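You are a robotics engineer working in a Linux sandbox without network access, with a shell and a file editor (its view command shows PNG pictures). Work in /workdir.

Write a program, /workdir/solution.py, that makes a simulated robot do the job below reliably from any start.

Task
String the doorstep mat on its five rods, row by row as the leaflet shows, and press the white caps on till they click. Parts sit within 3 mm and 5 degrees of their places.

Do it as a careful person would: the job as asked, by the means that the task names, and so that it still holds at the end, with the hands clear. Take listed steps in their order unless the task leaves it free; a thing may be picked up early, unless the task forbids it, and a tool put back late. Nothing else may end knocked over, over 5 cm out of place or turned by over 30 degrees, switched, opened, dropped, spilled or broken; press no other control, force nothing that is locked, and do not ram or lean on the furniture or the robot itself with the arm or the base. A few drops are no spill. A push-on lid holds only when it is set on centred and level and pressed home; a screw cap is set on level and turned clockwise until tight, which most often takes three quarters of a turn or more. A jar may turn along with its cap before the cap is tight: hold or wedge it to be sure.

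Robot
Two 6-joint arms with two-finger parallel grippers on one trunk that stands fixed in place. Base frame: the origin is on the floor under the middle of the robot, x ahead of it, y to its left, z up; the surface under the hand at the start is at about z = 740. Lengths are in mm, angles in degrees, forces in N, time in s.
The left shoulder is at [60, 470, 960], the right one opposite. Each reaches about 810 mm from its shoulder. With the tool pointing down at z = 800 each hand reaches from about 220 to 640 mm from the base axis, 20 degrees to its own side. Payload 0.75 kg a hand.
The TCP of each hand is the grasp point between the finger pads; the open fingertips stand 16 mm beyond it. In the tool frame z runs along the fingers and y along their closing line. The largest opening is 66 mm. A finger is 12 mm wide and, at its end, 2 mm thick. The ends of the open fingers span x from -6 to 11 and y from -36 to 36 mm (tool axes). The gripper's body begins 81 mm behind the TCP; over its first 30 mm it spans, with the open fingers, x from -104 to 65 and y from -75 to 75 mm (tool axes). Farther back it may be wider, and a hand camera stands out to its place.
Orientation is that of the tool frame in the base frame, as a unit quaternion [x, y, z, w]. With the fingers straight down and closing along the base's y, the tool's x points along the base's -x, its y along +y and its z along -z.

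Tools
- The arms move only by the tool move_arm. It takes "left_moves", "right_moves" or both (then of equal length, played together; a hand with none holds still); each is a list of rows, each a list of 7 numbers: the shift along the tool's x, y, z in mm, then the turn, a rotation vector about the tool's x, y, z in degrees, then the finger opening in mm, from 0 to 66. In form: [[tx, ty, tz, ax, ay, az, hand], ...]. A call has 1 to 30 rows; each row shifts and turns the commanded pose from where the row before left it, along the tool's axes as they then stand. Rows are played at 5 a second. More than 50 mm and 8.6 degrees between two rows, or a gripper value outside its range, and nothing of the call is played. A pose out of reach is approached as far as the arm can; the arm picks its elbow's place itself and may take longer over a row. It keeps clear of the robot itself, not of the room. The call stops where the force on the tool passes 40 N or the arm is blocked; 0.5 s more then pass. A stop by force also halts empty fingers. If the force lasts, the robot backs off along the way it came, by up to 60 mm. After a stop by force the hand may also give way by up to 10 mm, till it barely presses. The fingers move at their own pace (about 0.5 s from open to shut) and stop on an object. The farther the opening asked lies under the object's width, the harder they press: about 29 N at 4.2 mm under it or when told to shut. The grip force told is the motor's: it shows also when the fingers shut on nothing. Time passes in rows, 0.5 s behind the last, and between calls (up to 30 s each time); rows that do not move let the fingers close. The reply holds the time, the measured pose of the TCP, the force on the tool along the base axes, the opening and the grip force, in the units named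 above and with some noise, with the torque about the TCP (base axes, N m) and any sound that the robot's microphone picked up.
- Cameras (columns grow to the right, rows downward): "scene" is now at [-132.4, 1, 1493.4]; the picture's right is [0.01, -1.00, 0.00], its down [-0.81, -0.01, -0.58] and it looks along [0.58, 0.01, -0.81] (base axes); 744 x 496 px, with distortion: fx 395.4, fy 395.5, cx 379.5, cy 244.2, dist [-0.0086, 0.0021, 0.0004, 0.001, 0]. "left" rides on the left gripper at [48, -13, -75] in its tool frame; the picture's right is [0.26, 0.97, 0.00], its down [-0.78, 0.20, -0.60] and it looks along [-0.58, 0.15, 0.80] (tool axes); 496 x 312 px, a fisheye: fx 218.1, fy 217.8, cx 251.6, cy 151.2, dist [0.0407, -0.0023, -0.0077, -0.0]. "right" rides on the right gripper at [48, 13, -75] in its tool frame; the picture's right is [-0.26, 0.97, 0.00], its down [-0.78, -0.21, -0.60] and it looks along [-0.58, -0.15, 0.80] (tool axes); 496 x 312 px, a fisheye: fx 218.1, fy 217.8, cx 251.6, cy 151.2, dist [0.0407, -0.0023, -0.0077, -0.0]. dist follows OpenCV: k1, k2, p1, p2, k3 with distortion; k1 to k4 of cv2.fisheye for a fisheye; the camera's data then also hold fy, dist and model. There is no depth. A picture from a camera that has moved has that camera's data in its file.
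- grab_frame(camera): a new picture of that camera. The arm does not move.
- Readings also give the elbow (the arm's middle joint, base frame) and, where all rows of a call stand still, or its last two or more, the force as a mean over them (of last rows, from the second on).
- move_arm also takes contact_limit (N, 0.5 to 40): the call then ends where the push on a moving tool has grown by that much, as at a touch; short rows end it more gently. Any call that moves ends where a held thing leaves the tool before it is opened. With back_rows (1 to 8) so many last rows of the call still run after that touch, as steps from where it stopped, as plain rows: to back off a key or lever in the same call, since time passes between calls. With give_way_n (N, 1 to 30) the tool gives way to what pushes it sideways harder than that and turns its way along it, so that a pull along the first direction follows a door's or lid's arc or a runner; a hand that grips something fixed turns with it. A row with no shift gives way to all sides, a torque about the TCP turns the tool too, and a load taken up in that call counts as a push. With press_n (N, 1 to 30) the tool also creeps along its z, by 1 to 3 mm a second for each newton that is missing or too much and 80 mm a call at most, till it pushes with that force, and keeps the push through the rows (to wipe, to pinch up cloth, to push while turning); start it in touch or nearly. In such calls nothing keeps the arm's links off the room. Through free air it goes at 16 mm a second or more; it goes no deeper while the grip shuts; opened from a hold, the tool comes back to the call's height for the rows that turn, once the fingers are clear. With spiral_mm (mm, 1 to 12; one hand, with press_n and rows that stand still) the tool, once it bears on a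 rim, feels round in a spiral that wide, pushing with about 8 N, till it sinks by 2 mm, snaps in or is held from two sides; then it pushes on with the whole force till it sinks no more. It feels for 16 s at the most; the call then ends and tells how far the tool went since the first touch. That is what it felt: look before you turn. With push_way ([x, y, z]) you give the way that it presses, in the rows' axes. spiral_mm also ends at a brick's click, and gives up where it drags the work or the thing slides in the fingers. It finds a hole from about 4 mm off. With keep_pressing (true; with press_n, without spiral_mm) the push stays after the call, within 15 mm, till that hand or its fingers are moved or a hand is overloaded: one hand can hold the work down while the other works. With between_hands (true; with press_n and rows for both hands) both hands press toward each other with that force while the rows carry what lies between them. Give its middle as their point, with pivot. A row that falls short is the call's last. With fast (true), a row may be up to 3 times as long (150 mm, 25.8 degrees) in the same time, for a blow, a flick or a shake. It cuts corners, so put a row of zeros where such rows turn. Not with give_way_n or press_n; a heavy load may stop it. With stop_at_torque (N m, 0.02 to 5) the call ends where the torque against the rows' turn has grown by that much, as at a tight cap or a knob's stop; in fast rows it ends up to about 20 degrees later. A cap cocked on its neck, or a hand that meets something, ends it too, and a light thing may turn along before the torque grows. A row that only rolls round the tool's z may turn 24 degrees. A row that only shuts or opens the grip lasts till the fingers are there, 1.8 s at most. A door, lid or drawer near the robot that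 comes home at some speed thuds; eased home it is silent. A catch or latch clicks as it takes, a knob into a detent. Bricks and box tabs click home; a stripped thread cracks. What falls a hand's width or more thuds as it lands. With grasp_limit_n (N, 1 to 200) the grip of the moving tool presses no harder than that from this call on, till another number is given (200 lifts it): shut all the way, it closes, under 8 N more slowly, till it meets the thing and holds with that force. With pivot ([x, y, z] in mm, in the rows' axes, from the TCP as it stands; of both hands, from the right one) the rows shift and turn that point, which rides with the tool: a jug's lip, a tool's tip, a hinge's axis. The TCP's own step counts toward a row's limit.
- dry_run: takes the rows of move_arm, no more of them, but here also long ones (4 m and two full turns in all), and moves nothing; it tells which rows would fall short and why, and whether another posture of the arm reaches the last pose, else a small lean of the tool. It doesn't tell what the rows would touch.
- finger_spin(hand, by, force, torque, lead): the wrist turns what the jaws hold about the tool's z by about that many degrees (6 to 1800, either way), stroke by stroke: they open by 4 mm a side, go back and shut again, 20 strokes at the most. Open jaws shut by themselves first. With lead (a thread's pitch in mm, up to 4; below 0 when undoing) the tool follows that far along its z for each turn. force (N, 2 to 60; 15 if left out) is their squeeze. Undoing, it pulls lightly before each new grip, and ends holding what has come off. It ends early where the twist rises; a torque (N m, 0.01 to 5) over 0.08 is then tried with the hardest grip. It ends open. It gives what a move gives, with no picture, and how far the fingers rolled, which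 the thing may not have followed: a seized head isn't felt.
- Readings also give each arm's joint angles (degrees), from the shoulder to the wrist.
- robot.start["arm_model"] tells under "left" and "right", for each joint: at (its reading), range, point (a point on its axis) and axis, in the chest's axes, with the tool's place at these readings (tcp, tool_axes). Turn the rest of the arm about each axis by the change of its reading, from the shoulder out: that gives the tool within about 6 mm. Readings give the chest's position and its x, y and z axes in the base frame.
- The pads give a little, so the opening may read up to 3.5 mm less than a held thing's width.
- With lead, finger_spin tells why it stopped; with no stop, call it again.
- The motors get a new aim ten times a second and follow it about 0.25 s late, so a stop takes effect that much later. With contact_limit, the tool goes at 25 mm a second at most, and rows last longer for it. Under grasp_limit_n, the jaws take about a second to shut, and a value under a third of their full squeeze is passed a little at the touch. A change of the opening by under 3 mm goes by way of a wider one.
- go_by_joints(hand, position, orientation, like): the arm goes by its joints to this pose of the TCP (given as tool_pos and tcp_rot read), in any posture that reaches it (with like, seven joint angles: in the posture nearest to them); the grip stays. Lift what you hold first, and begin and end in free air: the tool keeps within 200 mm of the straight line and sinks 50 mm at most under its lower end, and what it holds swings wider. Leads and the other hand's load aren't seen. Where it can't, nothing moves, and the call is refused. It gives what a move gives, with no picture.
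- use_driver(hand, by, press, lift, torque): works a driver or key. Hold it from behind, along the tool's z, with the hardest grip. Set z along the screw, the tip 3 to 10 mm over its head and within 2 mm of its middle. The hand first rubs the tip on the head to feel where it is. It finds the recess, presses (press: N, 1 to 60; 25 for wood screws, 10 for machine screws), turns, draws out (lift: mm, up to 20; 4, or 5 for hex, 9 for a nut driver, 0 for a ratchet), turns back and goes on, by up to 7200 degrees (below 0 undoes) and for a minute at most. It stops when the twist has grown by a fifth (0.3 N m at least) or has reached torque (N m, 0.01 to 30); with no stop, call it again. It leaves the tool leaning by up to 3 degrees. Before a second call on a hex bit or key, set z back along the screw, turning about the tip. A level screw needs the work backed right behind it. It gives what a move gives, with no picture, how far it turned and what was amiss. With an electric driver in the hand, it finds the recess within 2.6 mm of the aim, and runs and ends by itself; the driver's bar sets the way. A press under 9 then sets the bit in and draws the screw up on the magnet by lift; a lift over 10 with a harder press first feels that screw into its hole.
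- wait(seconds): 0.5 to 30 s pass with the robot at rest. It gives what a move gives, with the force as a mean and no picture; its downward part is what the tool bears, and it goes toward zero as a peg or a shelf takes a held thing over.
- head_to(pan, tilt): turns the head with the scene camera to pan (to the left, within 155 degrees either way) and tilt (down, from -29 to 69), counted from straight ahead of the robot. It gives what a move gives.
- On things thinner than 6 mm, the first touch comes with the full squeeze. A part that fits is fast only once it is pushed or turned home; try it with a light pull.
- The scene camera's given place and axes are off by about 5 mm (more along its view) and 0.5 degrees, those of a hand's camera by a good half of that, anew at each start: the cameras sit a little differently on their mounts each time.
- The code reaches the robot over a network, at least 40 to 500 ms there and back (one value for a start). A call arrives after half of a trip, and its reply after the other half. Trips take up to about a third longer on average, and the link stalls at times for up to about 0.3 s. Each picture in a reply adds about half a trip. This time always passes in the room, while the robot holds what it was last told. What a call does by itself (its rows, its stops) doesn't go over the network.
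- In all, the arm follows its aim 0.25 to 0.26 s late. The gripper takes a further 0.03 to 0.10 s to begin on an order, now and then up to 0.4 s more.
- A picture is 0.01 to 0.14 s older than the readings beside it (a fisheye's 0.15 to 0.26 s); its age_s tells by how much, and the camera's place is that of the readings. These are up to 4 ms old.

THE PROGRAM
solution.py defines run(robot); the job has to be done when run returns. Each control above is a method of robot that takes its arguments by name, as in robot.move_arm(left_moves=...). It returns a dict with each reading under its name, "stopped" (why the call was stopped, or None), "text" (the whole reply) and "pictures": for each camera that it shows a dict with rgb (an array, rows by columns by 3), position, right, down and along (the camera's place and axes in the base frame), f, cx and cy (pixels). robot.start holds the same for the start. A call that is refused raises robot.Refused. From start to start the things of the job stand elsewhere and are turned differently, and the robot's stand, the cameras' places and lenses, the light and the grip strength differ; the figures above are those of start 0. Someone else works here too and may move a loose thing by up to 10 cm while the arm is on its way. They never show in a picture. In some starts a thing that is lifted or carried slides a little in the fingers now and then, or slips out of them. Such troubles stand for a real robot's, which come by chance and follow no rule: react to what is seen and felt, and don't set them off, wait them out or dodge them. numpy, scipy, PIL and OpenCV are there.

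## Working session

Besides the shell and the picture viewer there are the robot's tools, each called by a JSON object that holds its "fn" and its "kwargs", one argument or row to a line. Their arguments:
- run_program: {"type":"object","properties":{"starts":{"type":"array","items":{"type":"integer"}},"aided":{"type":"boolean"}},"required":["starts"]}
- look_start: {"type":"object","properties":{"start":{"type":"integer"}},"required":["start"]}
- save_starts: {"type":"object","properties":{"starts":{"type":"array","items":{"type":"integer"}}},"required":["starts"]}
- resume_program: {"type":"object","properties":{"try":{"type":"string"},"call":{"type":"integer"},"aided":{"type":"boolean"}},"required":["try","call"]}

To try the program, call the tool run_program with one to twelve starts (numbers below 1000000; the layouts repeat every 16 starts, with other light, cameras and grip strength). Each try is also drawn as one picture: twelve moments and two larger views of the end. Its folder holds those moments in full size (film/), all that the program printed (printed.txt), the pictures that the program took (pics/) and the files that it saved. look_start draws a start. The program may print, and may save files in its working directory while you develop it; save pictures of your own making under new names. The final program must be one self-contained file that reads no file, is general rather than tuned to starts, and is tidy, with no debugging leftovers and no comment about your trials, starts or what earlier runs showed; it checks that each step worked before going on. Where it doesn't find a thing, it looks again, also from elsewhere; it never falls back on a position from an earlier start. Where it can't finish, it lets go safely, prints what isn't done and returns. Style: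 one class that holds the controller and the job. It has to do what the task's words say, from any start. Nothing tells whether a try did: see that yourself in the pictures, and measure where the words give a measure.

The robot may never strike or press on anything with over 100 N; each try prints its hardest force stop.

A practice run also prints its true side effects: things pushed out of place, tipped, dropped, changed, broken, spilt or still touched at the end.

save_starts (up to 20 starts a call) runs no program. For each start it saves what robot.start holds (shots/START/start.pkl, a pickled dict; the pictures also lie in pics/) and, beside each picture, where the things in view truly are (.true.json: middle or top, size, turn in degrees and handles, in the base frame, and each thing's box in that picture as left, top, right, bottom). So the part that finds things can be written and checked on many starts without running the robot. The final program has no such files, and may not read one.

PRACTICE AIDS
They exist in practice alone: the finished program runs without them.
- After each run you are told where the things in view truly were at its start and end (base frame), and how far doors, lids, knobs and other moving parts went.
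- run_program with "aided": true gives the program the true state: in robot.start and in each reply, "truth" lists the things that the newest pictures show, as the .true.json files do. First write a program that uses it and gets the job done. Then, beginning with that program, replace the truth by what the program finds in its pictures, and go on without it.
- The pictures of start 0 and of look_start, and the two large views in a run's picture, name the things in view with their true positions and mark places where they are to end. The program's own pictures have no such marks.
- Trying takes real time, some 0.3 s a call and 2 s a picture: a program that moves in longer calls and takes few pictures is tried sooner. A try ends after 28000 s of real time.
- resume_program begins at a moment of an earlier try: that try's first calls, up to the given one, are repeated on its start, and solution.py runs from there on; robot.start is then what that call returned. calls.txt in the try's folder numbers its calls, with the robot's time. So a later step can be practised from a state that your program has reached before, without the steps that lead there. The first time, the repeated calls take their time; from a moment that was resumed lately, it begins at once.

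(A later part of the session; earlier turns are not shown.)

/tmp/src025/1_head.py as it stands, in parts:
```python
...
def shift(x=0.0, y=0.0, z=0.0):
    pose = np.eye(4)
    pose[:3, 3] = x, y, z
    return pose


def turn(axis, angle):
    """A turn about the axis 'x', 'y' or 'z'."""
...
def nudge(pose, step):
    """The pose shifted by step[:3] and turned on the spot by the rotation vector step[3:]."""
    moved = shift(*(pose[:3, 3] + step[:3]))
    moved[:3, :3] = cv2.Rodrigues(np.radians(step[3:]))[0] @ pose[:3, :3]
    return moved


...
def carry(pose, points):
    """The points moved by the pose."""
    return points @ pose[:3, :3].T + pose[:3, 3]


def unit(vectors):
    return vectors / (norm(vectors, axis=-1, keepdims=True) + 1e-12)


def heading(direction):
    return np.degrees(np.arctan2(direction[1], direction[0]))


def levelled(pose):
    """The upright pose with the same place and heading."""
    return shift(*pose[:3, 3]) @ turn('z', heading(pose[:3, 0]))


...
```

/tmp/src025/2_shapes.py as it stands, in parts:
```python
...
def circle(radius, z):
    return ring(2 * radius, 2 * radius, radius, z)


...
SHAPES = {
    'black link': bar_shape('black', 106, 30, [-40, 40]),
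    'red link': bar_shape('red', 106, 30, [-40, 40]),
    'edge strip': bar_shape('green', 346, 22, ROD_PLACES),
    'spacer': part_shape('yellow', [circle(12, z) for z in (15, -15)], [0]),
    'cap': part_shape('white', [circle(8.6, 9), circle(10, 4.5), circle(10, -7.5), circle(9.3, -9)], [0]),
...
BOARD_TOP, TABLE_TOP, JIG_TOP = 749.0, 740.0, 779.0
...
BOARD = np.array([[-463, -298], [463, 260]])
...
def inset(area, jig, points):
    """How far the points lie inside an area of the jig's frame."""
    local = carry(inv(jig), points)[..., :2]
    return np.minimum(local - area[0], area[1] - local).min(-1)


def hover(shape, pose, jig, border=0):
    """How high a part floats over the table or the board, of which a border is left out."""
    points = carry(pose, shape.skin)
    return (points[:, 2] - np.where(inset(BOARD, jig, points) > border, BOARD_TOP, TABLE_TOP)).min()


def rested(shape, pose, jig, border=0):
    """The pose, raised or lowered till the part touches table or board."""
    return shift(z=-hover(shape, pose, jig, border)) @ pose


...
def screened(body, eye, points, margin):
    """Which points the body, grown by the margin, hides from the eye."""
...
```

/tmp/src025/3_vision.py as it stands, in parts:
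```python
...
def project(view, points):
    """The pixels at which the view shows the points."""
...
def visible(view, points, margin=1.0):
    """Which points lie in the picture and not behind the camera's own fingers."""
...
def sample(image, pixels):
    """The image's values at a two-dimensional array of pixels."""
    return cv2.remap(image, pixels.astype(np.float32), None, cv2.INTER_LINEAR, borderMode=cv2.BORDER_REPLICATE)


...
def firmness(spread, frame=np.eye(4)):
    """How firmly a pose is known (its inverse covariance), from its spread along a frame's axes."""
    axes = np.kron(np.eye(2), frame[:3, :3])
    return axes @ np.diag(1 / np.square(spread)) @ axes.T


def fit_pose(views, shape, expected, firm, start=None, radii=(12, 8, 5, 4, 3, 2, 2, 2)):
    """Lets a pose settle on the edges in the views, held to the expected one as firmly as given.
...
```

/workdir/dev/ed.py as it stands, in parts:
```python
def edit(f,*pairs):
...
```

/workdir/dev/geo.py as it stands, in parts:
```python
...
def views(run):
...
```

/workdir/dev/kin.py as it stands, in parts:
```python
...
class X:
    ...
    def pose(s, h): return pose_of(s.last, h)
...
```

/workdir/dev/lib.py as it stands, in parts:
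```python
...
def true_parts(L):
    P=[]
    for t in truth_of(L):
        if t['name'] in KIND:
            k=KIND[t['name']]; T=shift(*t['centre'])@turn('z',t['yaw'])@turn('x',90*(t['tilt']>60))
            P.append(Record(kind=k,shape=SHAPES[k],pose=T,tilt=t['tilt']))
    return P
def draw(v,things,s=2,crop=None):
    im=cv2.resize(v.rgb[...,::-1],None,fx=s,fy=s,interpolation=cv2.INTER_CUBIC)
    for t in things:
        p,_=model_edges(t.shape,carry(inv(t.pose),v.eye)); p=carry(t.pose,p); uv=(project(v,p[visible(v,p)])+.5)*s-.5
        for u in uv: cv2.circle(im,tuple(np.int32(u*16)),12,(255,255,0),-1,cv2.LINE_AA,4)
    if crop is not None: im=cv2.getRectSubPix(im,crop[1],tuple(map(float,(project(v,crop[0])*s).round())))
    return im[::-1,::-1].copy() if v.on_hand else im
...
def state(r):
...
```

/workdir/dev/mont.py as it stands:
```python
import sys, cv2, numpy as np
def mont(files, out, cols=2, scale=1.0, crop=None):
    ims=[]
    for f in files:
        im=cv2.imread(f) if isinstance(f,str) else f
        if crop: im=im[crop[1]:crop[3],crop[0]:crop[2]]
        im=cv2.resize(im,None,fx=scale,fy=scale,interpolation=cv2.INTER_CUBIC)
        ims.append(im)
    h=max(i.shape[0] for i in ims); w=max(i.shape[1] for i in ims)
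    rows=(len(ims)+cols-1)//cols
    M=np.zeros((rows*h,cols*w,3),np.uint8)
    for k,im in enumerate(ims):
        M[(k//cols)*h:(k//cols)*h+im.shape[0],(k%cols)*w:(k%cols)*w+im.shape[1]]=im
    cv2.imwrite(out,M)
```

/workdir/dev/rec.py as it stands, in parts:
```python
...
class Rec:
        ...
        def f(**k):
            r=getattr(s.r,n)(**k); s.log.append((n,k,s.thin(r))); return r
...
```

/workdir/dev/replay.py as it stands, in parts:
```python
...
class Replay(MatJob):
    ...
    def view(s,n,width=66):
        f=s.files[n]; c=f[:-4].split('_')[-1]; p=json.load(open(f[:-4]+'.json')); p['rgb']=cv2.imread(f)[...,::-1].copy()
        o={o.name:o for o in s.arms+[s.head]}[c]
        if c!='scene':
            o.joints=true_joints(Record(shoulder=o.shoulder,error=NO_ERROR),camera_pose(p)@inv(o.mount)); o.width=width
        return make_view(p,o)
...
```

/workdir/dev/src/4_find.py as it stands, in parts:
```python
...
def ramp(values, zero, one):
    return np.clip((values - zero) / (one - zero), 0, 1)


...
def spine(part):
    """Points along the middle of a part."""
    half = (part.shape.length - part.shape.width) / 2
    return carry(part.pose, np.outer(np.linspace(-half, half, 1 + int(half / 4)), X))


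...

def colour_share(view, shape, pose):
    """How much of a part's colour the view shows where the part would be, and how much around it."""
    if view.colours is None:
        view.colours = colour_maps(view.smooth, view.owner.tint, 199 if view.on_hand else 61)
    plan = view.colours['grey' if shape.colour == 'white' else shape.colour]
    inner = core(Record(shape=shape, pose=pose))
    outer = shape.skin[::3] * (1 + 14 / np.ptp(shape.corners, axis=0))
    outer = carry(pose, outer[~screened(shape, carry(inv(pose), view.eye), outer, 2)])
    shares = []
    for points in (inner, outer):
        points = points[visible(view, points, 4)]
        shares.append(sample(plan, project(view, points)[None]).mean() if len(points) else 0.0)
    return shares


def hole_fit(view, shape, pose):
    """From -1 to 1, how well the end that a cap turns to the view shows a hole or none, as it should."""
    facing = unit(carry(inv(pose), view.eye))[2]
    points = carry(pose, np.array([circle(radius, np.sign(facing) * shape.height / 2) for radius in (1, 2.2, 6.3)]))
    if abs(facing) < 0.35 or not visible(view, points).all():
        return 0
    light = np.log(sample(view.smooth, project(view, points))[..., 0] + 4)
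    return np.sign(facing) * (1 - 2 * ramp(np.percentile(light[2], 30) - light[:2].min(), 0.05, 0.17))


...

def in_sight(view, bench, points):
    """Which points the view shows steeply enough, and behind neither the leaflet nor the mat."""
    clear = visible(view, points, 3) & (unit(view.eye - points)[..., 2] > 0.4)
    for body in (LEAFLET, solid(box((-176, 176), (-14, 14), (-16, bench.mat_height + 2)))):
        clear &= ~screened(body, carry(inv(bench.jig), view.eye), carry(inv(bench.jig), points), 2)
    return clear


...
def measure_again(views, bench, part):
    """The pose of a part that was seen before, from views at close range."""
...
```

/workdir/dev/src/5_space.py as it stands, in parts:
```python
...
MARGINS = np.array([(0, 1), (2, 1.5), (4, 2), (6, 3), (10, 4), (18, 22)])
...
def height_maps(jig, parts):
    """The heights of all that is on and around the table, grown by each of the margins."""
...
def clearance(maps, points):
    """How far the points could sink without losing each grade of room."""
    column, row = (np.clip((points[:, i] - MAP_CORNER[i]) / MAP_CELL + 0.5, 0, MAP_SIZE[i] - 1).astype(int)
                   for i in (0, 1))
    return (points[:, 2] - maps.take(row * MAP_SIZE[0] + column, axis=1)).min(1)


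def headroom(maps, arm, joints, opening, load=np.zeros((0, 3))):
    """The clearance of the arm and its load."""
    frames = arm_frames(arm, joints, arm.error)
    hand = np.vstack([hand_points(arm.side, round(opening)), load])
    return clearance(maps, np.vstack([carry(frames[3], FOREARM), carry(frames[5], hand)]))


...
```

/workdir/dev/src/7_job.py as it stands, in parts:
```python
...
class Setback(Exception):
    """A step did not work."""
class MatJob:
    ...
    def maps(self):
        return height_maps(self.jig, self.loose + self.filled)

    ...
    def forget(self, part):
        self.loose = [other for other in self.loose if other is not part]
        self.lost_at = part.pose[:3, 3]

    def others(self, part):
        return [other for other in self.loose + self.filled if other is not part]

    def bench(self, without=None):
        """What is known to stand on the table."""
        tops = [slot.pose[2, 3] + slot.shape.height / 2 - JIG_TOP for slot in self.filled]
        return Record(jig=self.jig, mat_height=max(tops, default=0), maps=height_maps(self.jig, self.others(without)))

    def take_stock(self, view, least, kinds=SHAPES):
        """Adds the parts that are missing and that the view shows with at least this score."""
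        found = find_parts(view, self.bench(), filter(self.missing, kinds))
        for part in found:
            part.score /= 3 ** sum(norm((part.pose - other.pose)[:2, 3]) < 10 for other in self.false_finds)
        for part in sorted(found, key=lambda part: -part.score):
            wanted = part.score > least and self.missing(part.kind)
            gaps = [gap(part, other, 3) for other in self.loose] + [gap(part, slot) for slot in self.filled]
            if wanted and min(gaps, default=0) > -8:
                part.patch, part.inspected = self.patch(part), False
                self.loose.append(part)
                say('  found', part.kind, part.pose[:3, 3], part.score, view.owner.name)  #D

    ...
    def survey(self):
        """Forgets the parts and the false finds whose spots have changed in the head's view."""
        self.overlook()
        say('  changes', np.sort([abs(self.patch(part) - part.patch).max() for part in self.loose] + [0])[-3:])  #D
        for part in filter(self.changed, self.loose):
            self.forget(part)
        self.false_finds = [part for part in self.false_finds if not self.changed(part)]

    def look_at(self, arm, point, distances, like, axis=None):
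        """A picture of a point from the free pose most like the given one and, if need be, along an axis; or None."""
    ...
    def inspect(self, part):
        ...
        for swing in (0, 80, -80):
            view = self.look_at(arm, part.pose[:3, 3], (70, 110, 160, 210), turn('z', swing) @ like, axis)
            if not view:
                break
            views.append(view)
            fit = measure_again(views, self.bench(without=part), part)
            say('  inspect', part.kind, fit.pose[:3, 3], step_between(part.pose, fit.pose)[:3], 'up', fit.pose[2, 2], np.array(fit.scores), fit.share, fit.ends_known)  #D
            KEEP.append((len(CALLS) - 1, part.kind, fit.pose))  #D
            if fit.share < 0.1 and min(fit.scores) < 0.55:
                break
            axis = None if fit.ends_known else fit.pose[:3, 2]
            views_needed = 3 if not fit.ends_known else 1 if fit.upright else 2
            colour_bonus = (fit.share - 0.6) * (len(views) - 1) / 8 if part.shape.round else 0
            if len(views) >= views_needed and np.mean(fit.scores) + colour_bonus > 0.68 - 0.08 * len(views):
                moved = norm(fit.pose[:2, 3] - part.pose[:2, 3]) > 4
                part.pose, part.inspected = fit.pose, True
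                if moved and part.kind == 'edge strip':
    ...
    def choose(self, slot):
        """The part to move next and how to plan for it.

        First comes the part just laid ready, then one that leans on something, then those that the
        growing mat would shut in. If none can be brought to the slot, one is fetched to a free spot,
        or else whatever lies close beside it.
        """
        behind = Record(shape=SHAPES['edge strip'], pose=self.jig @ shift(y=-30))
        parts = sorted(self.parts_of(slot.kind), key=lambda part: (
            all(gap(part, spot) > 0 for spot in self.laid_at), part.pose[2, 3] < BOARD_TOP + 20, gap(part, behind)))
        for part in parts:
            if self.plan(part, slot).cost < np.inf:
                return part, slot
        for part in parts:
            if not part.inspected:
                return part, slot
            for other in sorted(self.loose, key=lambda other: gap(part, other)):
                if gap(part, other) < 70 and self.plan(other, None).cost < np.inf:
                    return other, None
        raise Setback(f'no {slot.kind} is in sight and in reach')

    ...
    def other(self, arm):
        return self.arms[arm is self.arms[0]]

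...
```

```bash
cd /workdir/dev; cp -r src /tmp/src026; cat > /tmp/e1.py <<'EOF'
from ed import edit
edit('4_find.py',
('def hole_fit(', 'def in_sight('), '''def hole_shades(view, shape, pose):
    """How much darker than their rims the view shows the places of the holes, on the end that faces it."""
    for hole in (pose @ shift(place) for place in shape.holes):
        facing = unit(carry(inv(hole), view.eye))[2]
        rings = carry(hole, np.array([circle(radius, np.sign(facing) * shape.height / 2) for radius in (1, 2.2, 6.3)]))
        if abs(facing) > 0.35 and visible(view, rings).all():
            light = np.log(sample(view.smooth, project(view, rings))[..., 0] + 4)
            yield np.sign(facing), np.percentile(light[2], 30) - light[:2].min()


def toward(eye, pose, higher):
    """The pose brought toward the eye till it is so much higher."""
    sight = eye - pose[:3, 3]
    return shift(*sight * higher / sight[2]) @ pose


def propped_poses(shape, pose, eye, maps):
    """How a bar that the eye sees at this level pose may instead lean or lie on the things around it."""
    pitches = np.outer(np.degrees(np.arcsin(np.arange(-68, 69, 4) / shape.length)), np.cross(Z, pose[:3, 0]))
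    for higher in (0, 12, 25):
        poses = [nudge(toward(eye, pose, higher), np.r_[0, 0, 0, pitch]) for pitch in pitches]
        poses = [shift(z=-free_fall(maps, shape, pitched)) @ pitched for pitched in poses]
        lowest = min(poses, key=lambda dropped: dropped[2, 3])
        if BOARD_TOP + 20 < lowest[2, 3] + abs(lowest[2, 0]) * shape.length / 2 and lowest[2, 3] < JIG_TOP + 30:
            yield lowest


def judged_fit(views, shape, start, bench, steady, rise=1.5):
    """A loose part's pose fitted from this start, steady or not, and its merit."""
    depths = inset(BOARD, bench.jig, carry(start, shape.corners))
    steady = steady and (depths.min() > 3 or depths.max() < -3)
    rise, tilt = (rise, 12) if not steady else (0.7, 0.5) if abs(start[2, 0]) < 0.01 else (4, 4)
    fit = fit_pose(views, shape, start, firmness([8, 8, rise, tilt, tilt, 12]))
    fit.share, around = np.mean([colour_share(view, shape, fit.pose) for view in views], axis=0)
    fit.upright = steady and fit.pose[2, 2] > 0.99 and fit.pose[2, 3] < BOARD_TOP + 20
    off_ground = max(hover(shape, fit.pose, bench.jig, -4), -hover(shape, fit.pose, bench.jig, 4))
    unsupported = min(off_ground, 1 + abs(free_fall(bench.maps, shape, fit.pose)))
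    blocked = clearance(bench.maps, spine(Record(shape=shape, pose=fit.pose)))[0] < 0
    fit.merit = fit.evidence + 15 * (fit.share - around) - np.clip(unsupported, 1, 6)
    fit.merit += 2 * steady + fit.upright / 2 - 4 * blocked
    fit.ends_known = True
    shades = (shade for view, pose in zip(views, fit.seen) for shade in hole_shades(view, shape, pose))
    if shape.colour == 'white':
        right_way_up = sum(end * (1 - 2 * ramp(shade, 0.05, 0.17)) for end, shade in shades)
        fit.merit, fit.ends_known = fit.merit + 1.5 * right_way_up, right_way_up > 0.5
    if shape.colour == 'green' and views[0].on_hand and abs(fit.pose[2, 2]) > 0.9:
        fit.merit -= 8 * np.mean([0] + [ramp(shade, 0.7, 0.3) for _, shade in shades])
    return fit


def measure_loose(views, shape, places, bench, effort=0):
    """The pose of a part that lies near one of these places; with more effort, less usual poses are tried."""
    def on_ground(start, steady):
        return judged_fit(views, shape, rested(shape, start, bench.jig, 9 if steady else 2), bench, steady)

    stances = [np.eye(4)]
    if not shape.round:
        stances = [shift(slide) @ turn('x', roll) for slide in ((0, -12, 12) if effort else [0]) for roll in (0, 90)]
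    elif effort:
        stances += [turn('z', yaw) @ turn('x', 90) for yaw in range(0, 360, 30)]
        stances += [turn('x', 180)] * (shape.colour == 'white')
    starts = [place @ stance for place in places for stance in stances]
    fits = [on_ground(start, True) for start in starts]
    for start in () if shape.round else starts:
        fits += [judged_fit(views, shape, propped, bench, True)
                 for propped in propped_poses(shape, start, views[0].eye, bench.maps)]
        if effort > 1:
            fits += [judged_fit(views, shape, toward(view.eye, start, 25), bench, False, 10) for view in views]
    random = np.random.default_rng(0)
    for _ in range(2 * effort):
        fits = sorted(fits, key=lambda fit: -fit.merit)[:3]
        if fits[0].upright and min(fits[0].scores) > 0.62:
            break
        for fit, size in product(fits[:], (0.3, 0.3, 0.5, 0.5, 1, 1, 1, 1)):
            step = size * random.normal(size=6) * ([4, 4, 4, 40, 40, 0] if shape.round else [10, 6, 6, 25, 8, 8])
            fits.append(on_ground(fit.pose @ nudge(np.eye(4), step), False))
        place = levelled(fits[0].pose)
        fits += [on_ground(shift(*random.normal(size=2) * (3 if shape.round else 9)) @ place @ stance, True)
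                 for stance in 3 * stances[:2] + stances]
    return max(fits, key=lambda fit: fit.merit)


''',
'''def colour_share(''', '''def covers(part, other, eye):
    """Whether the part would hide nearly all of the other from the eye."""
    to_part = inv(part.pose)
    return screened(part.shape, carry(to_part, eye), carry(to_part, spine(other)), 0).mean() > 0.7


def colour_share(''')
edit('5_space.py', '''def headroom(''', '''def free_fall(maps, shape, pose):
    """How far a part could sink till it touches something."""
    return clearance(maps[:1], carry(pose, shape.skin))[0] + MARGINS[0, 1]


def headroom(''')
edit('7_job.py',
'''            if wanted and min(gaps, default=0) > -8:
''', '''            known = any(other.kind == part.kind and covers(part, other, view.eye) for other in self.others(part))
            if wanted and min(gaps, default=0) > -8 and not known:
''',
'if fit.share < 0.1 and min(fit.scores) < 0.55:', 'if fit.share < 0.1 and min(fit.scores) < 0.7:',
'''        self.forget(part)
        self.false_finds.append(part)
        raise Setback(f'the {part.kind} is not where it was seen')
''', '''        self.dismiss(part)
        raise Setback(f'the {part.kind} is not where it was seen')
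''',
'''    def others(self, part):''', '''    def dismiss(self, part):
        """Forgets a part, and distrusts later finds at its place."""
        self.forget(part)
        self.false_finds.append(part)

    def others(self, part):''',
'''        raise Setback(f'no {slot.kind} is in sight and in reach')''',
'''        for part in parts:
            self.dismiss(part)
        raise Setback(f'no {slot.kind} is in sight and in reach')''')
EOF
PYTHONPATH=. python /tmp/e1.py; for s in 64 66 70 85 87 78; do echo == $s; grep -n "INJECT\|SETBACK\|inspect\|found" ../runs/026_start$s/log.txt | awk -F: '$1>25' | cut -c1-150 | tail -32; done
```

```text
== 64
557:592 INJECT drop red link 2 [497.2 -73.9 957.3] 245.59
560:596 SETBACK injected drop
564:598   found red link [499.6 7.4 776.8] 0.34 scene
571:604   found red link [487.6 -82.5 774.4] 0.26 left
632:665   inspect red link [488.2 7.8 783.6] [-11.4 0.4 6.7] up -0.42 [0.51] 0.98 True
634:667   inspect red link [488.9 13.9 776.1] [-10.7 6.5 -0.7] up 0.09 [0.28 0.28] 1.00 True
636:669   inspect red link [493.2 6.7 781.0] [-6.4 -0.7 4.2] up 1.00 [0.22 0.23 0.58] 1.00 True
637:669 SETBACK the red link is not where it was seen
641:671   found red link [511.0 8.0 764.1] 0.40 scene
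643:673   inspect red link [485.5 -82.2 760.6] [-2.1 0.3 -13.8] up 0.00 [0.60] 1.00 True
646:676   inspect red link [482.8 -73.6 784.2] [-4.8 8.9 9.7] up 1.00 [0.32 0.72] 1.00 True
688:714   inspect black link [344.1 265.2 764.3] [-0.07 0.10 0.30] up 1.00 [0.71] 0.93 True
702:728 INJECT drop black link 2 [501.9 70.8 898.4] 20.16
704:730 SETBACK injected drop
708:732   found edge strip [490.3 17.0 760.0] 0.40 scene
711:734   found black link [836.9 -284.4 760.4] 0.30 right
781:804   inspect black link [828.4 -281.5 783.0] [-8.5 2.9 22.7] up 0.86 [0.57] 0.00 True
783:806   inspect black link [824.5 -276.8 785.4] [-12.4 7.6 25.1] up 0.86 [0.59 0.54] 0.00 True
784:806 SETBACK the black link is not where it was seen
818:838   found black link [423.2 -64.5 760.5] 0.30 right
855:875   inspect black link [423.3 -65.4 760.6] [0.11 -0.86 0.19] up 0.00 [0.72] 0.75 True
857:877   inspect black link [423.7 -65.2 760.8] [0.50 -0.68 0.32] up 0.00 [0.72 0.82] 0.67 True
901:918   found edge strip [497.6 20.6 760.0] 0.52 scene
903:920   inspect black link [840.1 -356.2 775.3] [8.7 -13.3 14.7] up 0.89 [0.61] 0.00 True
905:922   inspect black link [838.7 -360.5 776.0] [7.3 -17.7 15.4] up 0.89 [0.61 0.60] 0.01 True
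906:922 SETBACK the black link cannot be gripped as it lies
910:924 SETBACK no black link is in sight and in reach
913:925 SETBACK no black link is in sight and in reach
916:926 SETBACK no black link is in sight and in reach
919:927 SETBACK no black link is in sight and in reach
922:928 SETBACK no black link is in sight and in reach
925:929 SETBACK no black link is in sight and in reach
== 66
1051:1037   inspect red link [306.1 -155.4 763.9] [-24.3 11.9 -0.1] up 1.00 [0.35 0.26] 0.99 True
1053:1039   inspect red link [306.3 -155.4 764.6] [-24.0 12.0 0.6] up 1.00 [0.33 0.27 0.26] 1.00 True
1054:1039 SETBACK the red link is not where it was seen
1060:1043   found red link [321.1 -151.2 764.6] 0.20 right
1074:1056   found red link [302.2 -233.9 781.0] 0.24 left
1077:1059   inspect red link [298.9 -235.5 775.8] [-3.3 -1.6 -5.2] up 0.65 [0.39] 0.27 True
1079:1061   inspect red link [303.7 -249.7 767.2] [1.5 -15.8 -13.7] up 0.98 [0.35 0.32] 0.09 True
1080:1061 SETBACK the red link is not where it was seen
1140:1121   inspect red link [309.1 -156.0 764.2] [-12.0 -4.7 -0.5] up 1.00 [0.38] 1.00 True
1142:1123   inspect red link [303.0 -122.8 757.1] [-18.1 28.4 -7.5] up 0.05 [0.41 0.46] 0.73 True
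1144:1125   inspect red link [309.1 -155.8 764.4] [-12.0 -4.6 -0.2] up 1.00 [0.39 0.30 0.38] 1.00 True
1145:1125 SETBACK the red link is not where it was seen
1209:1187   found red link [320.1 -151.6 764.7] 0.21 right
1268:1247   inspect red link [310.2 -153.0 769.5] [-9.9 -1.4 4.8] up 1.00 [0.46] 1.00 True
1270:1249   inspect red link [303.0 -156.0 757.4] [-17.1 -4.4 -7.3] up 0.04 [0.41 0.46] 0.97 True
1272:1251   inspect red link [309.1 -155.6 764.6] [-11.0 -3.9 -0.1] up 1.00 [0.37 0.26 0.35] 1.00 True
1273:1251 SETBACK the red link is not where it was seen
1287:1263   found red link [304.4 -156.4 760.7] 0.22 right
1337:1313   inspect red link [308.7 -162.0 766.2] [4.4 -5.6 5.5] up -0.17 [0.77] 1.00 True
1339:1315   inspect red link [304.2 -158.4 762.5] [-0.2 -2.0 1.8] up -0.05 [0.41 0.53] 1.00 True
1341:1318   inspect red link [304.7 -158.5 761.7] [0.3 -2.1 1.0] up -0.05 [0.40 0.52 0.37] 1.00 True
1342:1318 SETBACK the red link is not where it was seen
1361:1336   found red link [303.3 -193.6 766.1] 0.22 left
1401:1376   inspect red link [297.2 -164.6 768.9] [-6.2 29.0 2.8] up 0.95 [0.41] 0.52 True
1403:1378   inspect red link [299.9 -178.5 762.9] [-3.4 15.1 -3.1] up 0.04 [0.47 0.43] 0.72 True
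1405:1380   inspect red link [297.1 -155.5 768.8] [-6.2 38.1 2.8] up 0.96 [0.42 0.24 0.42] 0.67 True
1406:1380 SETBACK the red link is not where it was seen
1469:1442   found red link [336.0 -171.3 764.0] 0.09 scene
1471:1444   inspect red link [313.6 -178.0 766.2] [-22.4 -6.6 2.2] up 0.06 [0.35] 1.00 True
1473:1446   inspect red link [307.2 -155.1 765.1] [-28.8 16.2 1.1] up 1.00 [0.25 0.51] 1.00 True
1476:1449   inspect red link [306.9 -156.6 766.9] [-29.2 14.8 2.9] up 1.00 [0.30 0.42 0.47] 1.00 True
1477:1449 SETBACK the red link is not where it was seen
== 70
446:474   inspect red link [306.9 -100.2 763.9] [-3.7 -6.8 -0.1] up 1.00 [0.58] 0.99 True
449:477   inspect red link [307.2 -99.1 764.1] [-3.3 -5.6 0.1] up 1.00 [0.57 0.70] 1.00 True
455:481 SETBACK the red link has moved
459:483   found red link [325.9 -106.4 763.9] 0.64 scene
461:485   inspect red link [325.2 -106.0 765.4] [-0.7 0.4 1.5] up 1.00 [0.75] 1.00 True
463:487   inspect red link [324.9 -105.8 765.8] [-1.0 0.6 2.0] up 1.00 [0.73 0.78] 1.00 True
486:510   found red link [411.6 -93.1 764.0] 0.63 scene
488:513   inspect red link [411.8 -93.1 764.6] [0.14 0.02 0.61] up 1.00 [0.75] 1.00 True
536:555   inspect black link [490.8 277.4 763.5] [0.82 -0.74 -0.47] up 1.00 [0.87] 0.67 True
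551:570 INJECT drop black link 0 [419.8 97.5 815.0] 302.22
553:572 SETBACK injected drop
557:574   found black link [458.1 113.3 760.6] 0.37 scene
559:576   inspect black link [458.1 113.2 760.4] [-0.04 -0.08 -0.26] up 0.00 [0.86] 0.96 True
561:578   inspect black link [458.4 113.3 760.4] [0.30 0.02 -0.24] up 0.00 [0.85 0.76] 0.64 True
602:617   inspect black link [432.1 628.2 763.5] [-0.41 -0.06 -0.39] up 1.00 [0.77] 1.00 True
616:631 INJECT drop black link 2 [497.2 331.2 932.6] 4.74
618:633 SETBACK injected drop
622:635   found black link [494.9 332.7 764.0] 0.36 scene
624:637   inspect black link [495.2 332.2 763.5] [0.33 -0.49 -0.49] up 1.00 [0.82] 0.48 True
687:691   inspect spacer [440.8 447.3 764.1] [-0.22 -0.92 0.11] up 1.00 [0.84] 0.89 True
725:727   inspect spacer [577.2 585.7 764.0] [-0.81 -0.43 -0.02] up 1.00 [0.69] 1.00 True
762:761   inspect red link [380.8 -270.0 764.9] [-2.9 -2.7 0.9] up 1.00 [0.69] 1.00 True
764:764   inspect red link [380.7 -270.6 765.2] [-2.9 -3.3 1.2] up 1.00 [0.70 0.84] 1.00 True
787:788   found red link [369.5 -51.3 764.0] 0.68 scene
789:790   inspect red link [369.6 -50.7 763.9] [0.02 0.56 -0.11] up 1.00 [0.75] 1.00 True
887:883 SETBACK no red link is in sight and in reach
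950:944 SETBACK no red link is in sight and in reach
1013:1005 SETBACK no red link is in sight and in reach
1076:1066 SETBACK no red link is in sight and in reach
1141:1129 SETBACK no red link is in sight and in reach
1204:1190 SETBACK no red link is in sight and in reach
1265:1249 SETBACK no red link is in sight and in reach
== 85
776:785   found spacer [322.1 24.0 764.0] 0.67 scene
778:787   inspect spacer [321.1 24.1 764.4] [-0.94 0.15 0.37] up 1.00 [0.81] 0.89 True
818:823   inspect spacer [359.8 440.0 767.4] [-8.3 -1.0 3.2] up 0.98 [0.66] 0.99 True
820:826   inspect spacer [362.9 439.9 765.8] [-5.3 -1.1 1.6] up 1.00 [0.67 0.65] 0.97 True
856:860   found red link [500.6 10.8 789.8] 0.21 scene
858:863   inspect red link [498.5 11.7 783.6] [-2.1 0.9 -6.1] up 0.00 [0.36] 0.82 True
860:865   inspect red link [516.3 -7.5 760.6] [15.6 -18.3 -29.2] up -0.00 [0.27 0.25] 0.99 True
862:867   inspect red link [512.6 -4.3 760.6] [12.0 -15.1 -29.2] up 0.00 [0.31 0.22 0.21] 0.98 True
863:867 SETBACK the red link is not where it was seen
940:944   inspect red link [476.3 -427.9 763.8] [-0.28 0.26 -0.25] up 1.00 [0.80] 1.00 True
953:957 INJECT drop red link 2 [493.2 -82.1 916.7] 235.44
958:962 SETBACK injected drop
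962:964   found red link [478.2 -142.8 760.6] 0.33 scene
964:966   inspect red link [477.8 -144.1 761.0] [-0.4 -1.2 0.4] up -0.00 [0.65] 1.00 True
967:969   inspect red link [477.7 -143.3 760.9] [-0.51 -0.49 0.36] up 0.00 [0.65 0.86] 1.00 True
1079:1078 SETBACK no red link is in sight and in reach
1083:1080   found red link [490.3 12.1 774.9] 0.10 scene
1085:1082   inspect red link [497.5 11.4 800.4] [7.1 -0.7 25.4] up 0.47 [0.53] 0.99 True
1087:1084   inspect red link [509.4 13.0 798.4] [19.0 0.9 23.5] up -0.42 [0.26 0.54] 0.99 True
1089:1086   inspect red link [504.4 10.5 801.1] [14.1 -1.6 26.2] up 0.00 [0.62 0.73 0.77] 1.00 True
1131:1128   inspect edge strip [390.6 -16.9 760.3] [-1.9 0.2 0.2] up 1.00 [0.80] 1.00 True
1146:1144 INJECT drop edge strip 1 [492.4 -206.5 808.9] 171.32
1153:1151 SETBACK injected drop
1157:1153   found edge strip [462.0 -200.8 760.0] 0.35 scene
1159:1155   inspect edge strip [458.4 -228.0 760.3] [-3.6 -27.2 0.3] up 1.00 [0.71] 1.00 True
1306:1304 SETBACK the edge strip does not go on
1317:1317   found edge strip [404.7 10.9 760.0] 0.36 scene
1319:1320   inspect edge strip [404.0 22.9 760.2] [-0.7 12.0 0.2] up 1.00 [0.72] 1.00 True
1471:1470 SETBACK the edge strip does not go on
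1483:1483   found edge strip [405.3 -28.3 760.6] 0.41 scene
1485:1485   inspect edge strip [404.9 -28.6 761.0] [-0.35 -0.24 0.42] up 0.00 [0.85] 1.00 True
1487:1487   inspect edge strip [405.0 -28.3 761.2] [-0.33 0.05 0.60] up -0.00 [0.86 0.80] 1.00 True
== 87
454:479 INJECT drop black link 1 [475.2 240.5 808.8] 231.93
458:483 SETBACK injected drop
463:486   found black link [475.8 239.3 773.6] 0.40 scene
465:488   inspect black link [475.0 239.0 774.9] [-0.8 -0.4 1.3] up 0.97 [0.76] 0.47 True
467:490   inspect black link [474.6 239.2 775.0] [-1.1 -0.1 1.3] up 0.97 [0.75 0.82] 0.61 True
507:526   inspect black link [382.0 570.8 759.5] [-0.7 1.0 -1.7] up 0.99 [0.71] 1.00 True
509:529   inspect black link [382.2 570.3 759.9] [-0.4 0.4 -1.3] up 0.99 [0.71 0.81] 1.00 True
522:543 INJECT drop black link 1 [501.1 20.5 808.9] 202.74
528:550 SETBACK injected drop
551:571   found black link [469.1 14.7 760.7] 0.35 left
553:573   inspect black link [468.0 13.6 762.7] [-1.1 -1.1 2.0] up 0.04 [0.83] 0.52 True
556:576   inspect black link [469.3 10.0 760.5] [0.2 -4.7 -0.2] up 0.00 [0.72 0.77] 0.36 True
603:620   inspect spacer [328.3 369.6 764.2] [-0.25 -0.16 0.18] up 1.00 [0.77] 1.00 True
642:655   inspect spacer [395.3 463.8 764.2] [-0.35 -0.19 0.15] up 1.00 [0.82] 0.90 True
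688:694   inspect red link [491.3 -401.4 763.0] [4.9 6.7 -1.0] up 0.99 [0.77] 1.00 True
690:696   inspect red link [489.6 -401.5 763.7] [3.3 6.5 -0.3] up 0.99 [0.71 0.79] 1.00 True
703:709 INJECT drop red link 1 [472.5 -76.2 808.9] 289.31
709:715 SETBACK injected drop
714:719   found red link [468.8 -74.6 774.1] 0.61 scene
716:722   inspect red link [468.4 -74.5 775.0] [-0.42 0.10 0.88] up 0.98 [0.79] 1.00 True
718:724   inspect red link [467.8 -74.4 775.2] [-0.9 0.1 1.1] up 0.98 [0.78 0.77] 1.00 True
735:741 SETBACK the red link sits badly in the fingers
745:751   found red link [402.5 360.5 764.0] 0.58 scene
747:753   inspect red link [403.4 360.0 763.6] [0.91 -0.53 -0.34] up 1.00 [0.73] 1.00 True
788:789   inspect red link [618.9 -414.9 751.7] [0.51 -0.29 0.13] up -0.00 [0.85] 1.00 True
790:791   inspect red link [618.1 -414.4 752.1] [-0.31 0.21 0.52] up -0.00 [0.84 0.70] 1.00 True
828:827   inspect edge strip [382.8 83.2 760.5] [-1.6 -0.6 0.4] up 1.00 [0.71] 1.00 True
843:843 INJECT drop edge strip 2 [508.0 219.4 909.1] 256.22
848:848 SETBACK injected drop
859:857   found edge strip [368.8 225.1 760.5] 0.25 left
861:859   inspect edge strip [337.2 234.9 761.3] [-31.6 9.8 0.7] up 1.00 [0.69] 1.00 True
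863:861   inspect edge strip [337.4 235.0 761.8] [-31.4 9.9 1.3] up 1.00 [0.61 0.86] 1.00 True
== 78
688:702 INJECT drop red link 2 [469.2 -120.6 963.1] 250.03
691:705 SETBACK injected drop
695:707   found red link [363.5 -131.8 775.2] 0.63 scene
697:709   inspect red link [361.7 -130.9 776.6] [-1.8 0.9 1.5] up 0.96 [0.85] 1.00 True
700:713   inspect red link [360.7 -131.0 777.3] [-2.8 0.8 2.1] up 0.96 [0.85 0.83] 1.00 True
745:754   inspect red link [342.8 -289.9 764.1] [0.69 -0.57 0.07] up 1.00 [0.75] 1.00 True
758:767 INJECT drop red link 2 [419.3 17.1 898.5] 332.48
760:769 SETBACK injected drop
764:771   found red link [418.5 17.7 764.0] 0.71 scene
766:773   inspect red link [418.4 17.7 763.7] [-0.10 0.01 -0.24] up 1.00 [0.77] 1.00 True
805:809   inspect edge strip [325.6 -22.7 760.4] [-2.0 0.3 0.4] up 1.00 [0.79] 1.00 True
820:825 INJECT drop edge strip 1 [428.9 -155.9 809.1] 215.54
822:827 SETBACK injected drop
826:830   found edge strip [405.0 -168.8 760.6] 0.43 scene
828:832   inspect edge strip [404.5 -168.2 761.1] [-0.50 0.60 0.44] up 0.00 [0.68] 1.00 True
830:834   inspect edge strip [403.9 -167.9 760.6] [-1.1 0.9 0.0] up 1.00 [0.60 0.70] 1.00 True
1011:1003 SETBACK the edge strip does not go on
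1023:1016   found edge strip [357.5 -12.9 760.6] 0.41 scene
1025:1018   inspect edge strip [357.1 -12.0 760.8] [-0.39 0.91 0.19] up 0.00 [0.87] 1.00 True
1027:1020   inspect edge strip [357.1 -12.9 760.1] [-0.36 0.04 -0.58] up 1.00 [0.72 0.70] 1.00 True
1202:1184 SETBACK the edge strip does not go on
1214:1197   found edge strip [355.9 -16.3 760.6] 0.40 scene
1216:1199   inspect edge strip [355.3 -13.8 760.9] [-0.6 2.5 0.3] up 0.00 [0.88] 1.00 True
1218:1201   inspect edge strip [355.3 -17.2 759.9] [-0.53 -0.91 -0.78] up 1.00 [0.72 0.69] 1.00 True
1411:1380 SETBACK the edge strip does not go on
1423:1393   found edge strip [357.6 -13.1 760.6] 0.41 scene
1425:1395   inspect edge strip [357.1 -11.5 760.8] [-0.5 1.6 0.2] up 0.00 [0.88] 1.00 True
1427:1397   inspect edge strip [357.1 -23.2 760.1] [-0.4 -10.1 -0.5] up 1.00 [0.69 0.68] 1.00 True
1610:1569 SETBACK the edge strip does not go on
1622:1582   found edge strip [356.7 -7.2 760.6] 0.42 scene
1624:1584   inspect edge strip [356.1 -3.4 760.8] [-0.6 3.8 0.2] up -0.00 [0.87] 1.00 True
1626:1586   inspect edge strip [356.2 -6.1 760.6] [-0.5 1.0 -0.0] up 0.00 [0.86 0.69] 1.00 True
```

```bash
cd /workdir/dev; cat > tinsp2.py <<'EOF'
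from lib import *
from multiprocessing import Pool
import re,time
def dd(p): return '%s yaw %.0f pitch %.0f up %.2f'%(p[:3,3].round(1),heading(p[:3,0]),np.degrees(np.arcsin(p[2,0])),p[2,2])
def tparts(S,i):
    j=[k for k in range(i) if S.L[k][0]=='grab_frame' and S.L[k][1]['camera']=='scene'][-1]
    return true_parts([S.L[j],S.L[i]])
def one(d):
    S=state(os.path.basename(d)); K={i:(k,p) for i,k,p in S.keep}; out=[]; seq=[]
    for l in open(d+'/log.txt'):
        if ' inspect ' not in l: continue
        i=int(l.split()[0]); g=[np.array(x.split(),float) for x in re.findall(r'\[(.*?)\]',l)]; k,p=K[i]
        if SHAPES[k].round: continue
        if len(g[2])==1: seq=[]; part=Record(kind=k,shape=SHAPES[k],pose=shift(*-g[1])@p)
        seq.append(S.view(i)); T=tparts(S,i)
        same=[t for t in T if t.kind==k]
        me=min(same,key=lambda t:norm(t.pose[:2,3]-p[:2,3])) if same else None
        B=Record(jig=S.jig,mat_height=30,maps=height_maps(S.jig,[t for t in T if t is not me] if not os.environ.get('BARE') else []))
        t=time.time(); f=measure_again(seq,B,part); t=time.time()-t
        e=lambda q: norm(q[:3,3]-me.pose[:3,3]) if me else -1
        ch=norm(f.pose[:3,3]-p[:3,3])>2.5 or abs(abs(f.pose[2,2])-abs(p[2,2]))>.2
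        out.append((ch,e(f.pose),t,'%s:%d %s old e%.0f up %.2f %s | new e%.0f %s %s | true tilt %s z %.0f'%(d[-13:].split('/')[-1],i,k[:5],e(p),p[2,2],g[2],e(f.pose),dd(f.pose),np.round(f.scores,2),me and me.tilt,me.pose[2,3] if me else 0)))
    return out
if __name__=='__main__':
    R=sum(Pool(2).map(one,sorted(sum((glob.glob('/workdir/runs/'+a) for a in sys.argv[1:]),[])),1),[])
    print(len(R),'time mean %.1f max %.1f'%(np.mean([r[2] for r in R]),max(r[2] for r in R)))
    for r in R:
        if r[0] or r[1]>12: print('*' if r[0] else ' ',r[3])
EOF
export OMP_NUM_THREADS=1; time python tinsp2.py '026*'
```

```text
Still running in the background as job /tmp/bash_jobs.1000/84cfb0c5903a (pid 9378).
```

```bash
cat /tmp/bash_jobs.1000/84cfb0c5903a/stdout | cut -c5-190; tail -4 /tmp/bash_jobs.1000/84cfb0c5903a/stderr
```

```text
time mean 6.1 max 28.5
6_start64:535 red l old e26 up 0.00 [0.69] | new e3 [402.   30.7 776.9] yaw 84 pitch -15 up 0.97 [0.75] | true tilt 15 z 777
6_start64:537 red l old e15 up 0.99 [0.29 0.59] | new e3 [402.2  30.9 777.2] yaw 84 pitch -15 up 0.97 [0.76 0.87] | true tilt 15 z 777
6_start64:665 red l old e5 up -0.42 [0.51] | new e3 [492.4   8.3 786. ] yaw 44 pitch -0 up 1.00 [0.77] | true tilt 0 z 786
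6_start64:667 red l old e14 up 0.09 [0.28 0.28] | new e4 [492.3   8.5 786.1] yaw 44 pitch -0 up 1.00 [0.77 0.69] | true tilt 0 z 786
6_start64:669 red l old e5 up 1.00 [0.22 0.23 0.58] | new e4 [492.5   8.5 786. ] yaw 44 pitch -0 up 1.00 [0.77 0.69 0.81] | true tilt 0 z 786
6_start64:673 red l old e26 up 0.00 [0.6] | new e14 [477.4 -75.6 798.9] yaw 137 pitch 18 up 0.01 [0.51] | true tilt 0 z 786
6_start64:804 black old e353 up 0.86 [0.57] | new e365 [ 836.6 -289.8  778.5] yaw 159 pitch 29 up 0.86 [0.6] | true tilt 0 z 794
6_start64:806 black old e347 up 0.86 [0.59 0.54] | new e367 [ 837.9 -291.5  777.8] yaw 159 pitch 29 up 0.86 [0.59 0.26] | true tilt 0 z 794
6_start64:920 black old e413 up 0.89 [0.61] | new e415 [ 850.5 -348.6  766.6] yaw 174 pitch 11 up 0.94 [0.01] | true tilt 0 z 794
6_start64:922 black old e415 up 0.89 [0.61 0.6 ] | new e420 [ 838.4 -367.   776.3] yaw 170 pitch 27 up 0.89 [0.3  0.35] | true tilt 0 z 794
6_start66:428 red l old e3 up -0.10 [0.44 0.49] | new e29 [ 307.3 -161.1  793.1] yaw 87 pitch -0 up 1.00 [0.5  0.42] | true tilt 0 z 764
6_start66:431 red l old e4 up 1.00 [0.43 0.36 0.38] | new e34 [ 306.3 -176.7  793.6] yaw 87 pitch 0 up 1.00 [0.77 0.7  0.71] | true tilt 0 z 764
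6_start66:551 red l old e2 up -0.04 [0.42] | new e35 [ 304.8 -196.3  761.6] yaw 89 pitch 1 up 0.03 [0.43] | true tilt 0 z 764
6_start66:553 red l old e4 up 1.00 [0.35 0.45] | new e51 [ 302.1 -197.6  792.7] yaw 96 pitch 2 up 1.00 [0.24 0.32] | true tilt 0 z 764
6_start66:556 red l old e29 up 1.00 [0.34 0.46 0.22] | new e24 [ 309.  -182.8  795.3] yaw 86 pitch 1 up 1.00 [0.15 0.67 0.55] | true tilt 0 z 794
6_start66:560 red l old e61 up -0.06 [0.49] | new e4 [ 304.1 -156.9  793.8] yaw 94 pitch 0 up 1.00 [0.45] | true tilt 0 z 794
6_start66:562 red l old e30 up 1.00 [0.23 0.31] | new e1 [ 308.2 -157.7  793.4] yaw 90 pitch -1 up 1.00 [0.4  0.61] | true tilt 0 z 794
6_start66:566 red l old e30 up 1.00 [0.23 0.3  0.28] | new e2 [ 309.4 -157.5  793.8] yaw 88 pitch -1 up 1.00 [0.38 0.74 0.26] | true tilt 0 z 794
6_start66:622 red l old e29 up -0.24 [0.42] | new e4 [ 310.9 -158.8  794.2] yaw 85 pitch -0 up 1.00 [0.73] | true tilt 0 z 794
6_start66:624 red l old e30 up 1.00 [0.22 0.29] | new e4 [ 310.9 -159.   794.1] yaw 85 pitch 0 up 1.00 [0.73 0.73] | true tilt 0 z 794
6_start66:627 red l old e3 up 1.00 [0.24 0.21 0.16] | new e33 [ 310.4 -167.   794.4] yaw 85 pitch 0 up 1.00 [0.45 0.58 0.66] | true tilt 0 z 764
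6_start66:685 red l old e30 up 0.24 [0.61] | new e4 [ 311.  -158.8  794.4] yaw 85 pitch 0 up 1.00 [0.74] | true tilt 0 z 794
6_start66:687 red l old e18 up -0.07 [0.46 0.34] | new e4 [ 311.2 -158.9  794.4] yaw 85 pitch 0 up 1.00 [0.74 0.72] | true tilt 0 z 794
6_start66:689 red l old e31 up 1.00 [0.22 0.29 0.36] | new e4 [ 311.3 -158.7  794.2] yaw 85 pitch -0 up 1.00 [0.74 0.72 0.76] | true tilt 0 z 794
6_start66:1034 red l old e32 up -0.19 [0.41] | new e11 [ 317.4 -155.5  795. ] yaw 93 pitch 1 up 1.00 [0.42] | true tilt 0 z 794
6_start66:1037 red l old e2 up 1.00 [0.35 0.26] | new e53 [ 315.3 -111.1  794.1] yaw 86 pitch 0 up 1.00 [0.36 0.37] | true tilt 0 z 764
6_start66:1039 red l old e1 up 1.00 [0.33 0.27 0.26] | new e31 [ 311.5 -159.6  794. ] yaw 85 pitch -0 up 1.00 [0.77 0.77 0.69] | true tilt 0 z 764
6_start66:1059 red l old e79 up 0.65 [0.39] | new e91 [ 302.6 -248.6  780.7] yaw 93 pitch 18 up 0.94 [0.34] | true tilt 0 z 794
6_start66:1061 red l old e95 up 0.98 [0.35 0.32] | new e102 [ 282.5 -250.5  757.2] yaw 90 pitch -0 up 0.45 [0.53 0.45] | true tilt 0 z 794
6_start66:1121 red l old e30 up 1.00 [0.38] | new e9 [ 315.3 -160.8  794.3] yaw 89 pitch -0 up 1.00 [0.56] | true tilt 0 z 794
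6_start66:1123 red l old e33 up 0.05 [0.41 0.46] | new e89 [302.7 -66.1 758.8] yaw 91 pitch 1 up -0.06 [0.42 0.57] | true tilt 0 z 764
6_start66:1125 red l old e30 up 1.00 [0.39 0.3  0.38] | new e4 [ 311.1 -160.8  793.9] yaw 84 pitch -0 up 1.00 [0.78 0.78 0.7 ] | true tilt 0 z 794
6_start66:1247 red l old e8 up 1.00 [0.46] | new e5 [ 309.5 -154.8  767. ] yaw 90 pitch -3 up 1.00 [0.47] | true tilt 0 z 764
6_start66:1249 red l old e7 up 0.04 [0.41 0.46] | new e76 [303.1 -79.5 757.4] yaw 90 pitch 0 up 0.05 [0.43 0.55] | true tilt 0 z 764
6_start66:1251 red l old e30 up 1.00 [0.37 0.26 0.35] | new e4 [ 311.1 -160.6  793.8] yaw 84 pitch -0 up 1.00 [0.78 0.8  0.7 ] | true tilt 0 z 794
6_start66:1313 red l old e28 up -0.17 [0.77] | new e5 [ 311.9 -159.5  794.1] yaw 84 pitch -0 up 1.00 [0.77] | true tilt 0 z 794
6_start66:1315 red l old e32 up -0.05 [0.41 0.53] | new e4 [ 311.2 -159.3  794. ] yaw 84 pitch -0 up 1.00 [0.77 0.72] | true tilt 0 z 794
6_start66:1318 red l old e32 up -0.05 [0.4  0.52 0.37] | new e4 [ 311.  -159.5  794.1] yaw 84 pitch -0 up 1.00 [0.77 0.72 0.73] | true tilt 0 z 794
6_start66:1376 red l old e28 up 0.95 [0.41] | new e34 [ 307.1 -192.3  790.4] yaw 90 pitch 1 up 0.01 [0.44] | true tilt 0 z 794
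6_start66:1378 red l old e37 up 0.04 [0.47 0.43] | new e5 [ 311.5 -160.4  793.7] yaw 84 pitch -0 up 1.00 [0.82 0.83] | true tilt 0 z 794
6_start66:1444 red l old e31 up 0.06 [0.35] | new e30 [ 315.7 -176.9  767.4] yaw 86 pitch 7 up 0.13 [0.34] | true tilt 0 z 794
6_start78:142 black old e38 up -0.00 [0.04] | new e38 [457.  258.8 760.6] yaw 11 pitch 0 up -0.00 [0.02] | true tilt 0 z 764
6_start78:144 black old e5 up 1.00 [0.48 0.23] | new e34 [496.5 273.4 772. ] yaw -7 pitch 7 up -0.50 [0.04 0.72] | true tilt 0 z 764
6_start78:834 edge  old e2 up 1.00 [0.6 0.7] | new e1 [ 404.9 -169.1  761.1] yaw 122 pitch -0 up 0.00 [0.69 0.8 ] | true tilt 90 z 761
6_start78:1020 edge  old e1 up 1.00 [0.72 0.7 ] | new e1 [357.  -12.3 760.8] yaw 90 pitch -0 up 0.00 [0.86 0.67] | true tilt 90 z 761
6_start78:1201 edge  old e2 up 1.00 [0.72 0.69] | new e2 [355.2 -15.5 760.6] yaw 90 pitch -0 up 0.00 [0.87 0.7 ] | true tilt 90 z 761
6_start85:443 red l old e25 up -0.01 [0.43] | new e42 [324.2 -14.  760.7] yaw 105 pitch 0 up -0.00 [0.32] | true tilt 0 z 794
6_start85:445 red l old e29 up 1.00 [0.27 0.54] | new e21 [324.8 -10.9 792.8] yaw 106 pitch 2 up 1.00 [0.28 0.62] | true tilt 0 z 794
6_start85:448 red l old e30 up 1.00 [0.27 0.55 0.41] | new e3 [318.9  11.5 794.6] yaw 108 pitch 0 up 1.00 [0.74 0.73 0.86] | true tilt 0 z 794
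6_start85:863 red l old e20 up 0.00 [0.36] | new e20 [498.7  11.7 783. ] yaw -13 pitch 30 up 0.01 [0.36] | true tilt 90 z 801
6_start85:865 red l old e45 up -0.00 [0.27 0.25] | new e3 [505.1   9.9 800.9] yaw -15 pitch 62 up -0.00 [0.77 0.53] | true tilt 90 z 801
6_start85:867 red l old e43 up 0.00 [0.31 0.22 0.21] | new e3 [504.7  10.3 801.9] yaw -15 pitch 62 up -0.00 [0.74 0.52 0.72] | true tilt 90 z 801
6_start85:1082 red l old e11 up 0.47 [0.53] | new e15 [494.5  13.1 794.6] yaw 166 pitch -59 up 0.09 [0.64] | true tilt 90 z 801
6_start85:1084 red l old e4 up -0.42 [0.26 0.54] | new e3 [504.5  10.7 801.2] yaw 166 pitch -61 up -0.01 [0.64 0.73] | true tilt 90 z 801
6_start85:1155 edge  old e28 up 1.00 [0.71] | new e7 [ 461.  -195.5  760.9] yaw 85 pitch -0 up 0.00 [0.8] | true tilt 90 z 761
6_start85:1320 edge  old e13 up 1.00 [0.72] | new e13 [404.   22.9 760.2] yaw 90 pitch -0 up 1.00 [0.72] | true tilt 90 z 761
6_start87:157 black old e34 up 0.82 [0.37] | new e28 [544.3 334.8 787.2] yaw 140 pitch 29 up 0.85 [0.23] | true tilt 0 z 764
6_start87:159 black old e53 up 1.00 [0.25 0.42] | new e85 [573.6 294.6 779.1] yaw 151 pitch 19 up 0.39 [0.15 0.04] | true tilt 0 z 764
6_start87:162 black old e42 up 0.15 [0.14 0.14 0.45] | new e85 [616.  304.5 764.1] yaw 136 pitch 0 up 1.00 [0.39 0.28 0.22] | true tilt 0 z 764
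6_start87:859 edge  old e4 up 1.00 [0.69] | new e14 [353.  230.3 761.6] yaw 163 pitch -0 up 0.04 [0.64] | true tilt 0 z 760

real	10m33.296s
user	19m51.279s
sys	0m2.522s
```

```bash
cd /workdir/dev; cat > /tmp/t.py <<'EOF'
import sys; sys.path.insert(0,'/workdir/dev')
import lib
from lib import *
ims=[]
for r,i in (('026_start85',1320),('026_start87',859),('026_start85',1155)):
    S=state(r); v=S.view(i); p=[p for j,k,p in S.keep if j==i][0]
    sh=SHAPES['edge strip']; print(list(hole_shades(v,sh,p)))
    F=[]; orig=lib.judged_fit
    def jf(*a,**k): f=orig(*a,**k); F.append(f); return f
    lib.judged_fit=jf
    f=measure_again([v],Record(jig=S.jig,mat_height=120,maps=height_maps(S.jig,[])),Record(shape=sh,pose=p))
    lib.judged_fit=orig
    for f in sorted(F,key=lambda f:-f.merit)[:12:2]: print(f.pose[:3,3],round(f.pose[2,2],2),np.round([f.merit,f.evidence,f.scores[0]],2),[round(float(s),2) for _,s in hole_shades(v,sh,f.pose)])
    ims.append(draw(v,[Record(shape=sh,pose=p)],1.3))
mont(ims,'/tmp/a.png',cols=3)
EOF
python /tmp/t.py
```

```text
[(np.float64(1.0), np.float32(0.6822865))]
[403.96  23.   760.22] 1.0 [34.72 19.77  0.72] [0.67]
[403.63  21.43 760.76] 0.0 [33.57 18.91  0.88] []
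[403.96  36.12 760.09] 1.0 [32.02 19.31  0.74] [0.45]
[403.67 -21.8  760.59] 0.0 [ 5.73 -1.51  0.27] []
[402.27   1.04 760.57] 0.0 [ 3.75 -3.14  0.23] []
[396.71  -0.26 759.95] 1.0 [ 0.53 -1.53  0.26] [0.28, 0.63]
[(np.float64(1.0), np.float32(0.23576593)), (np.float64(1.0), np.float32(0.5726032)), (np.float64(1.0), np.float32(1.2607856)), (np.float64(1.0), np.float32(1.8409243))]
[346.5  232.42 762.06] 0.03 [32.85 20.18  0.66] []
[344.45 233.03 761.97] 0.03 [32.77 20.07  0.64] []
[346.74 232.35 762.12] 0.03 [32.1  19.43  0.66] []
[338.48 233.27 765.68] -0.27 [31.91 20.65  0.72] []
[350.79 231.9  767.28] -0.03 [31.6  23.58  0.83] []
[340.23 234.15 765.02] 1.0 [31.44 22.12  0.65] [0.2, 0.57, 1.3, 1.84]
[(np.float64(1.0), np.float32(-0.020375967)), (np.float64(1.0), np.float32(-0.05876994))]
[ 460.39 -203.26  761.05] 0.0 [34.79 19.92  0.8 ] []
[ 460.48 -202.04  761.03] -0.0 [34.66 19.78  0.8 ] []
[ 460.57 -201.02  760.98] -0.0 [34.54 19.65  0.8 ] []
[ 460.61 -200.57  760.96] 0.0 [34.39 19.5   0.8 ] []
[ 460.2  -205.33  761.08] 0.0 [34.14 19.27  0.79] []
[ 460.34 -203.74  761.04] -0.0 [34.1  19.23  0.8 ] []
```

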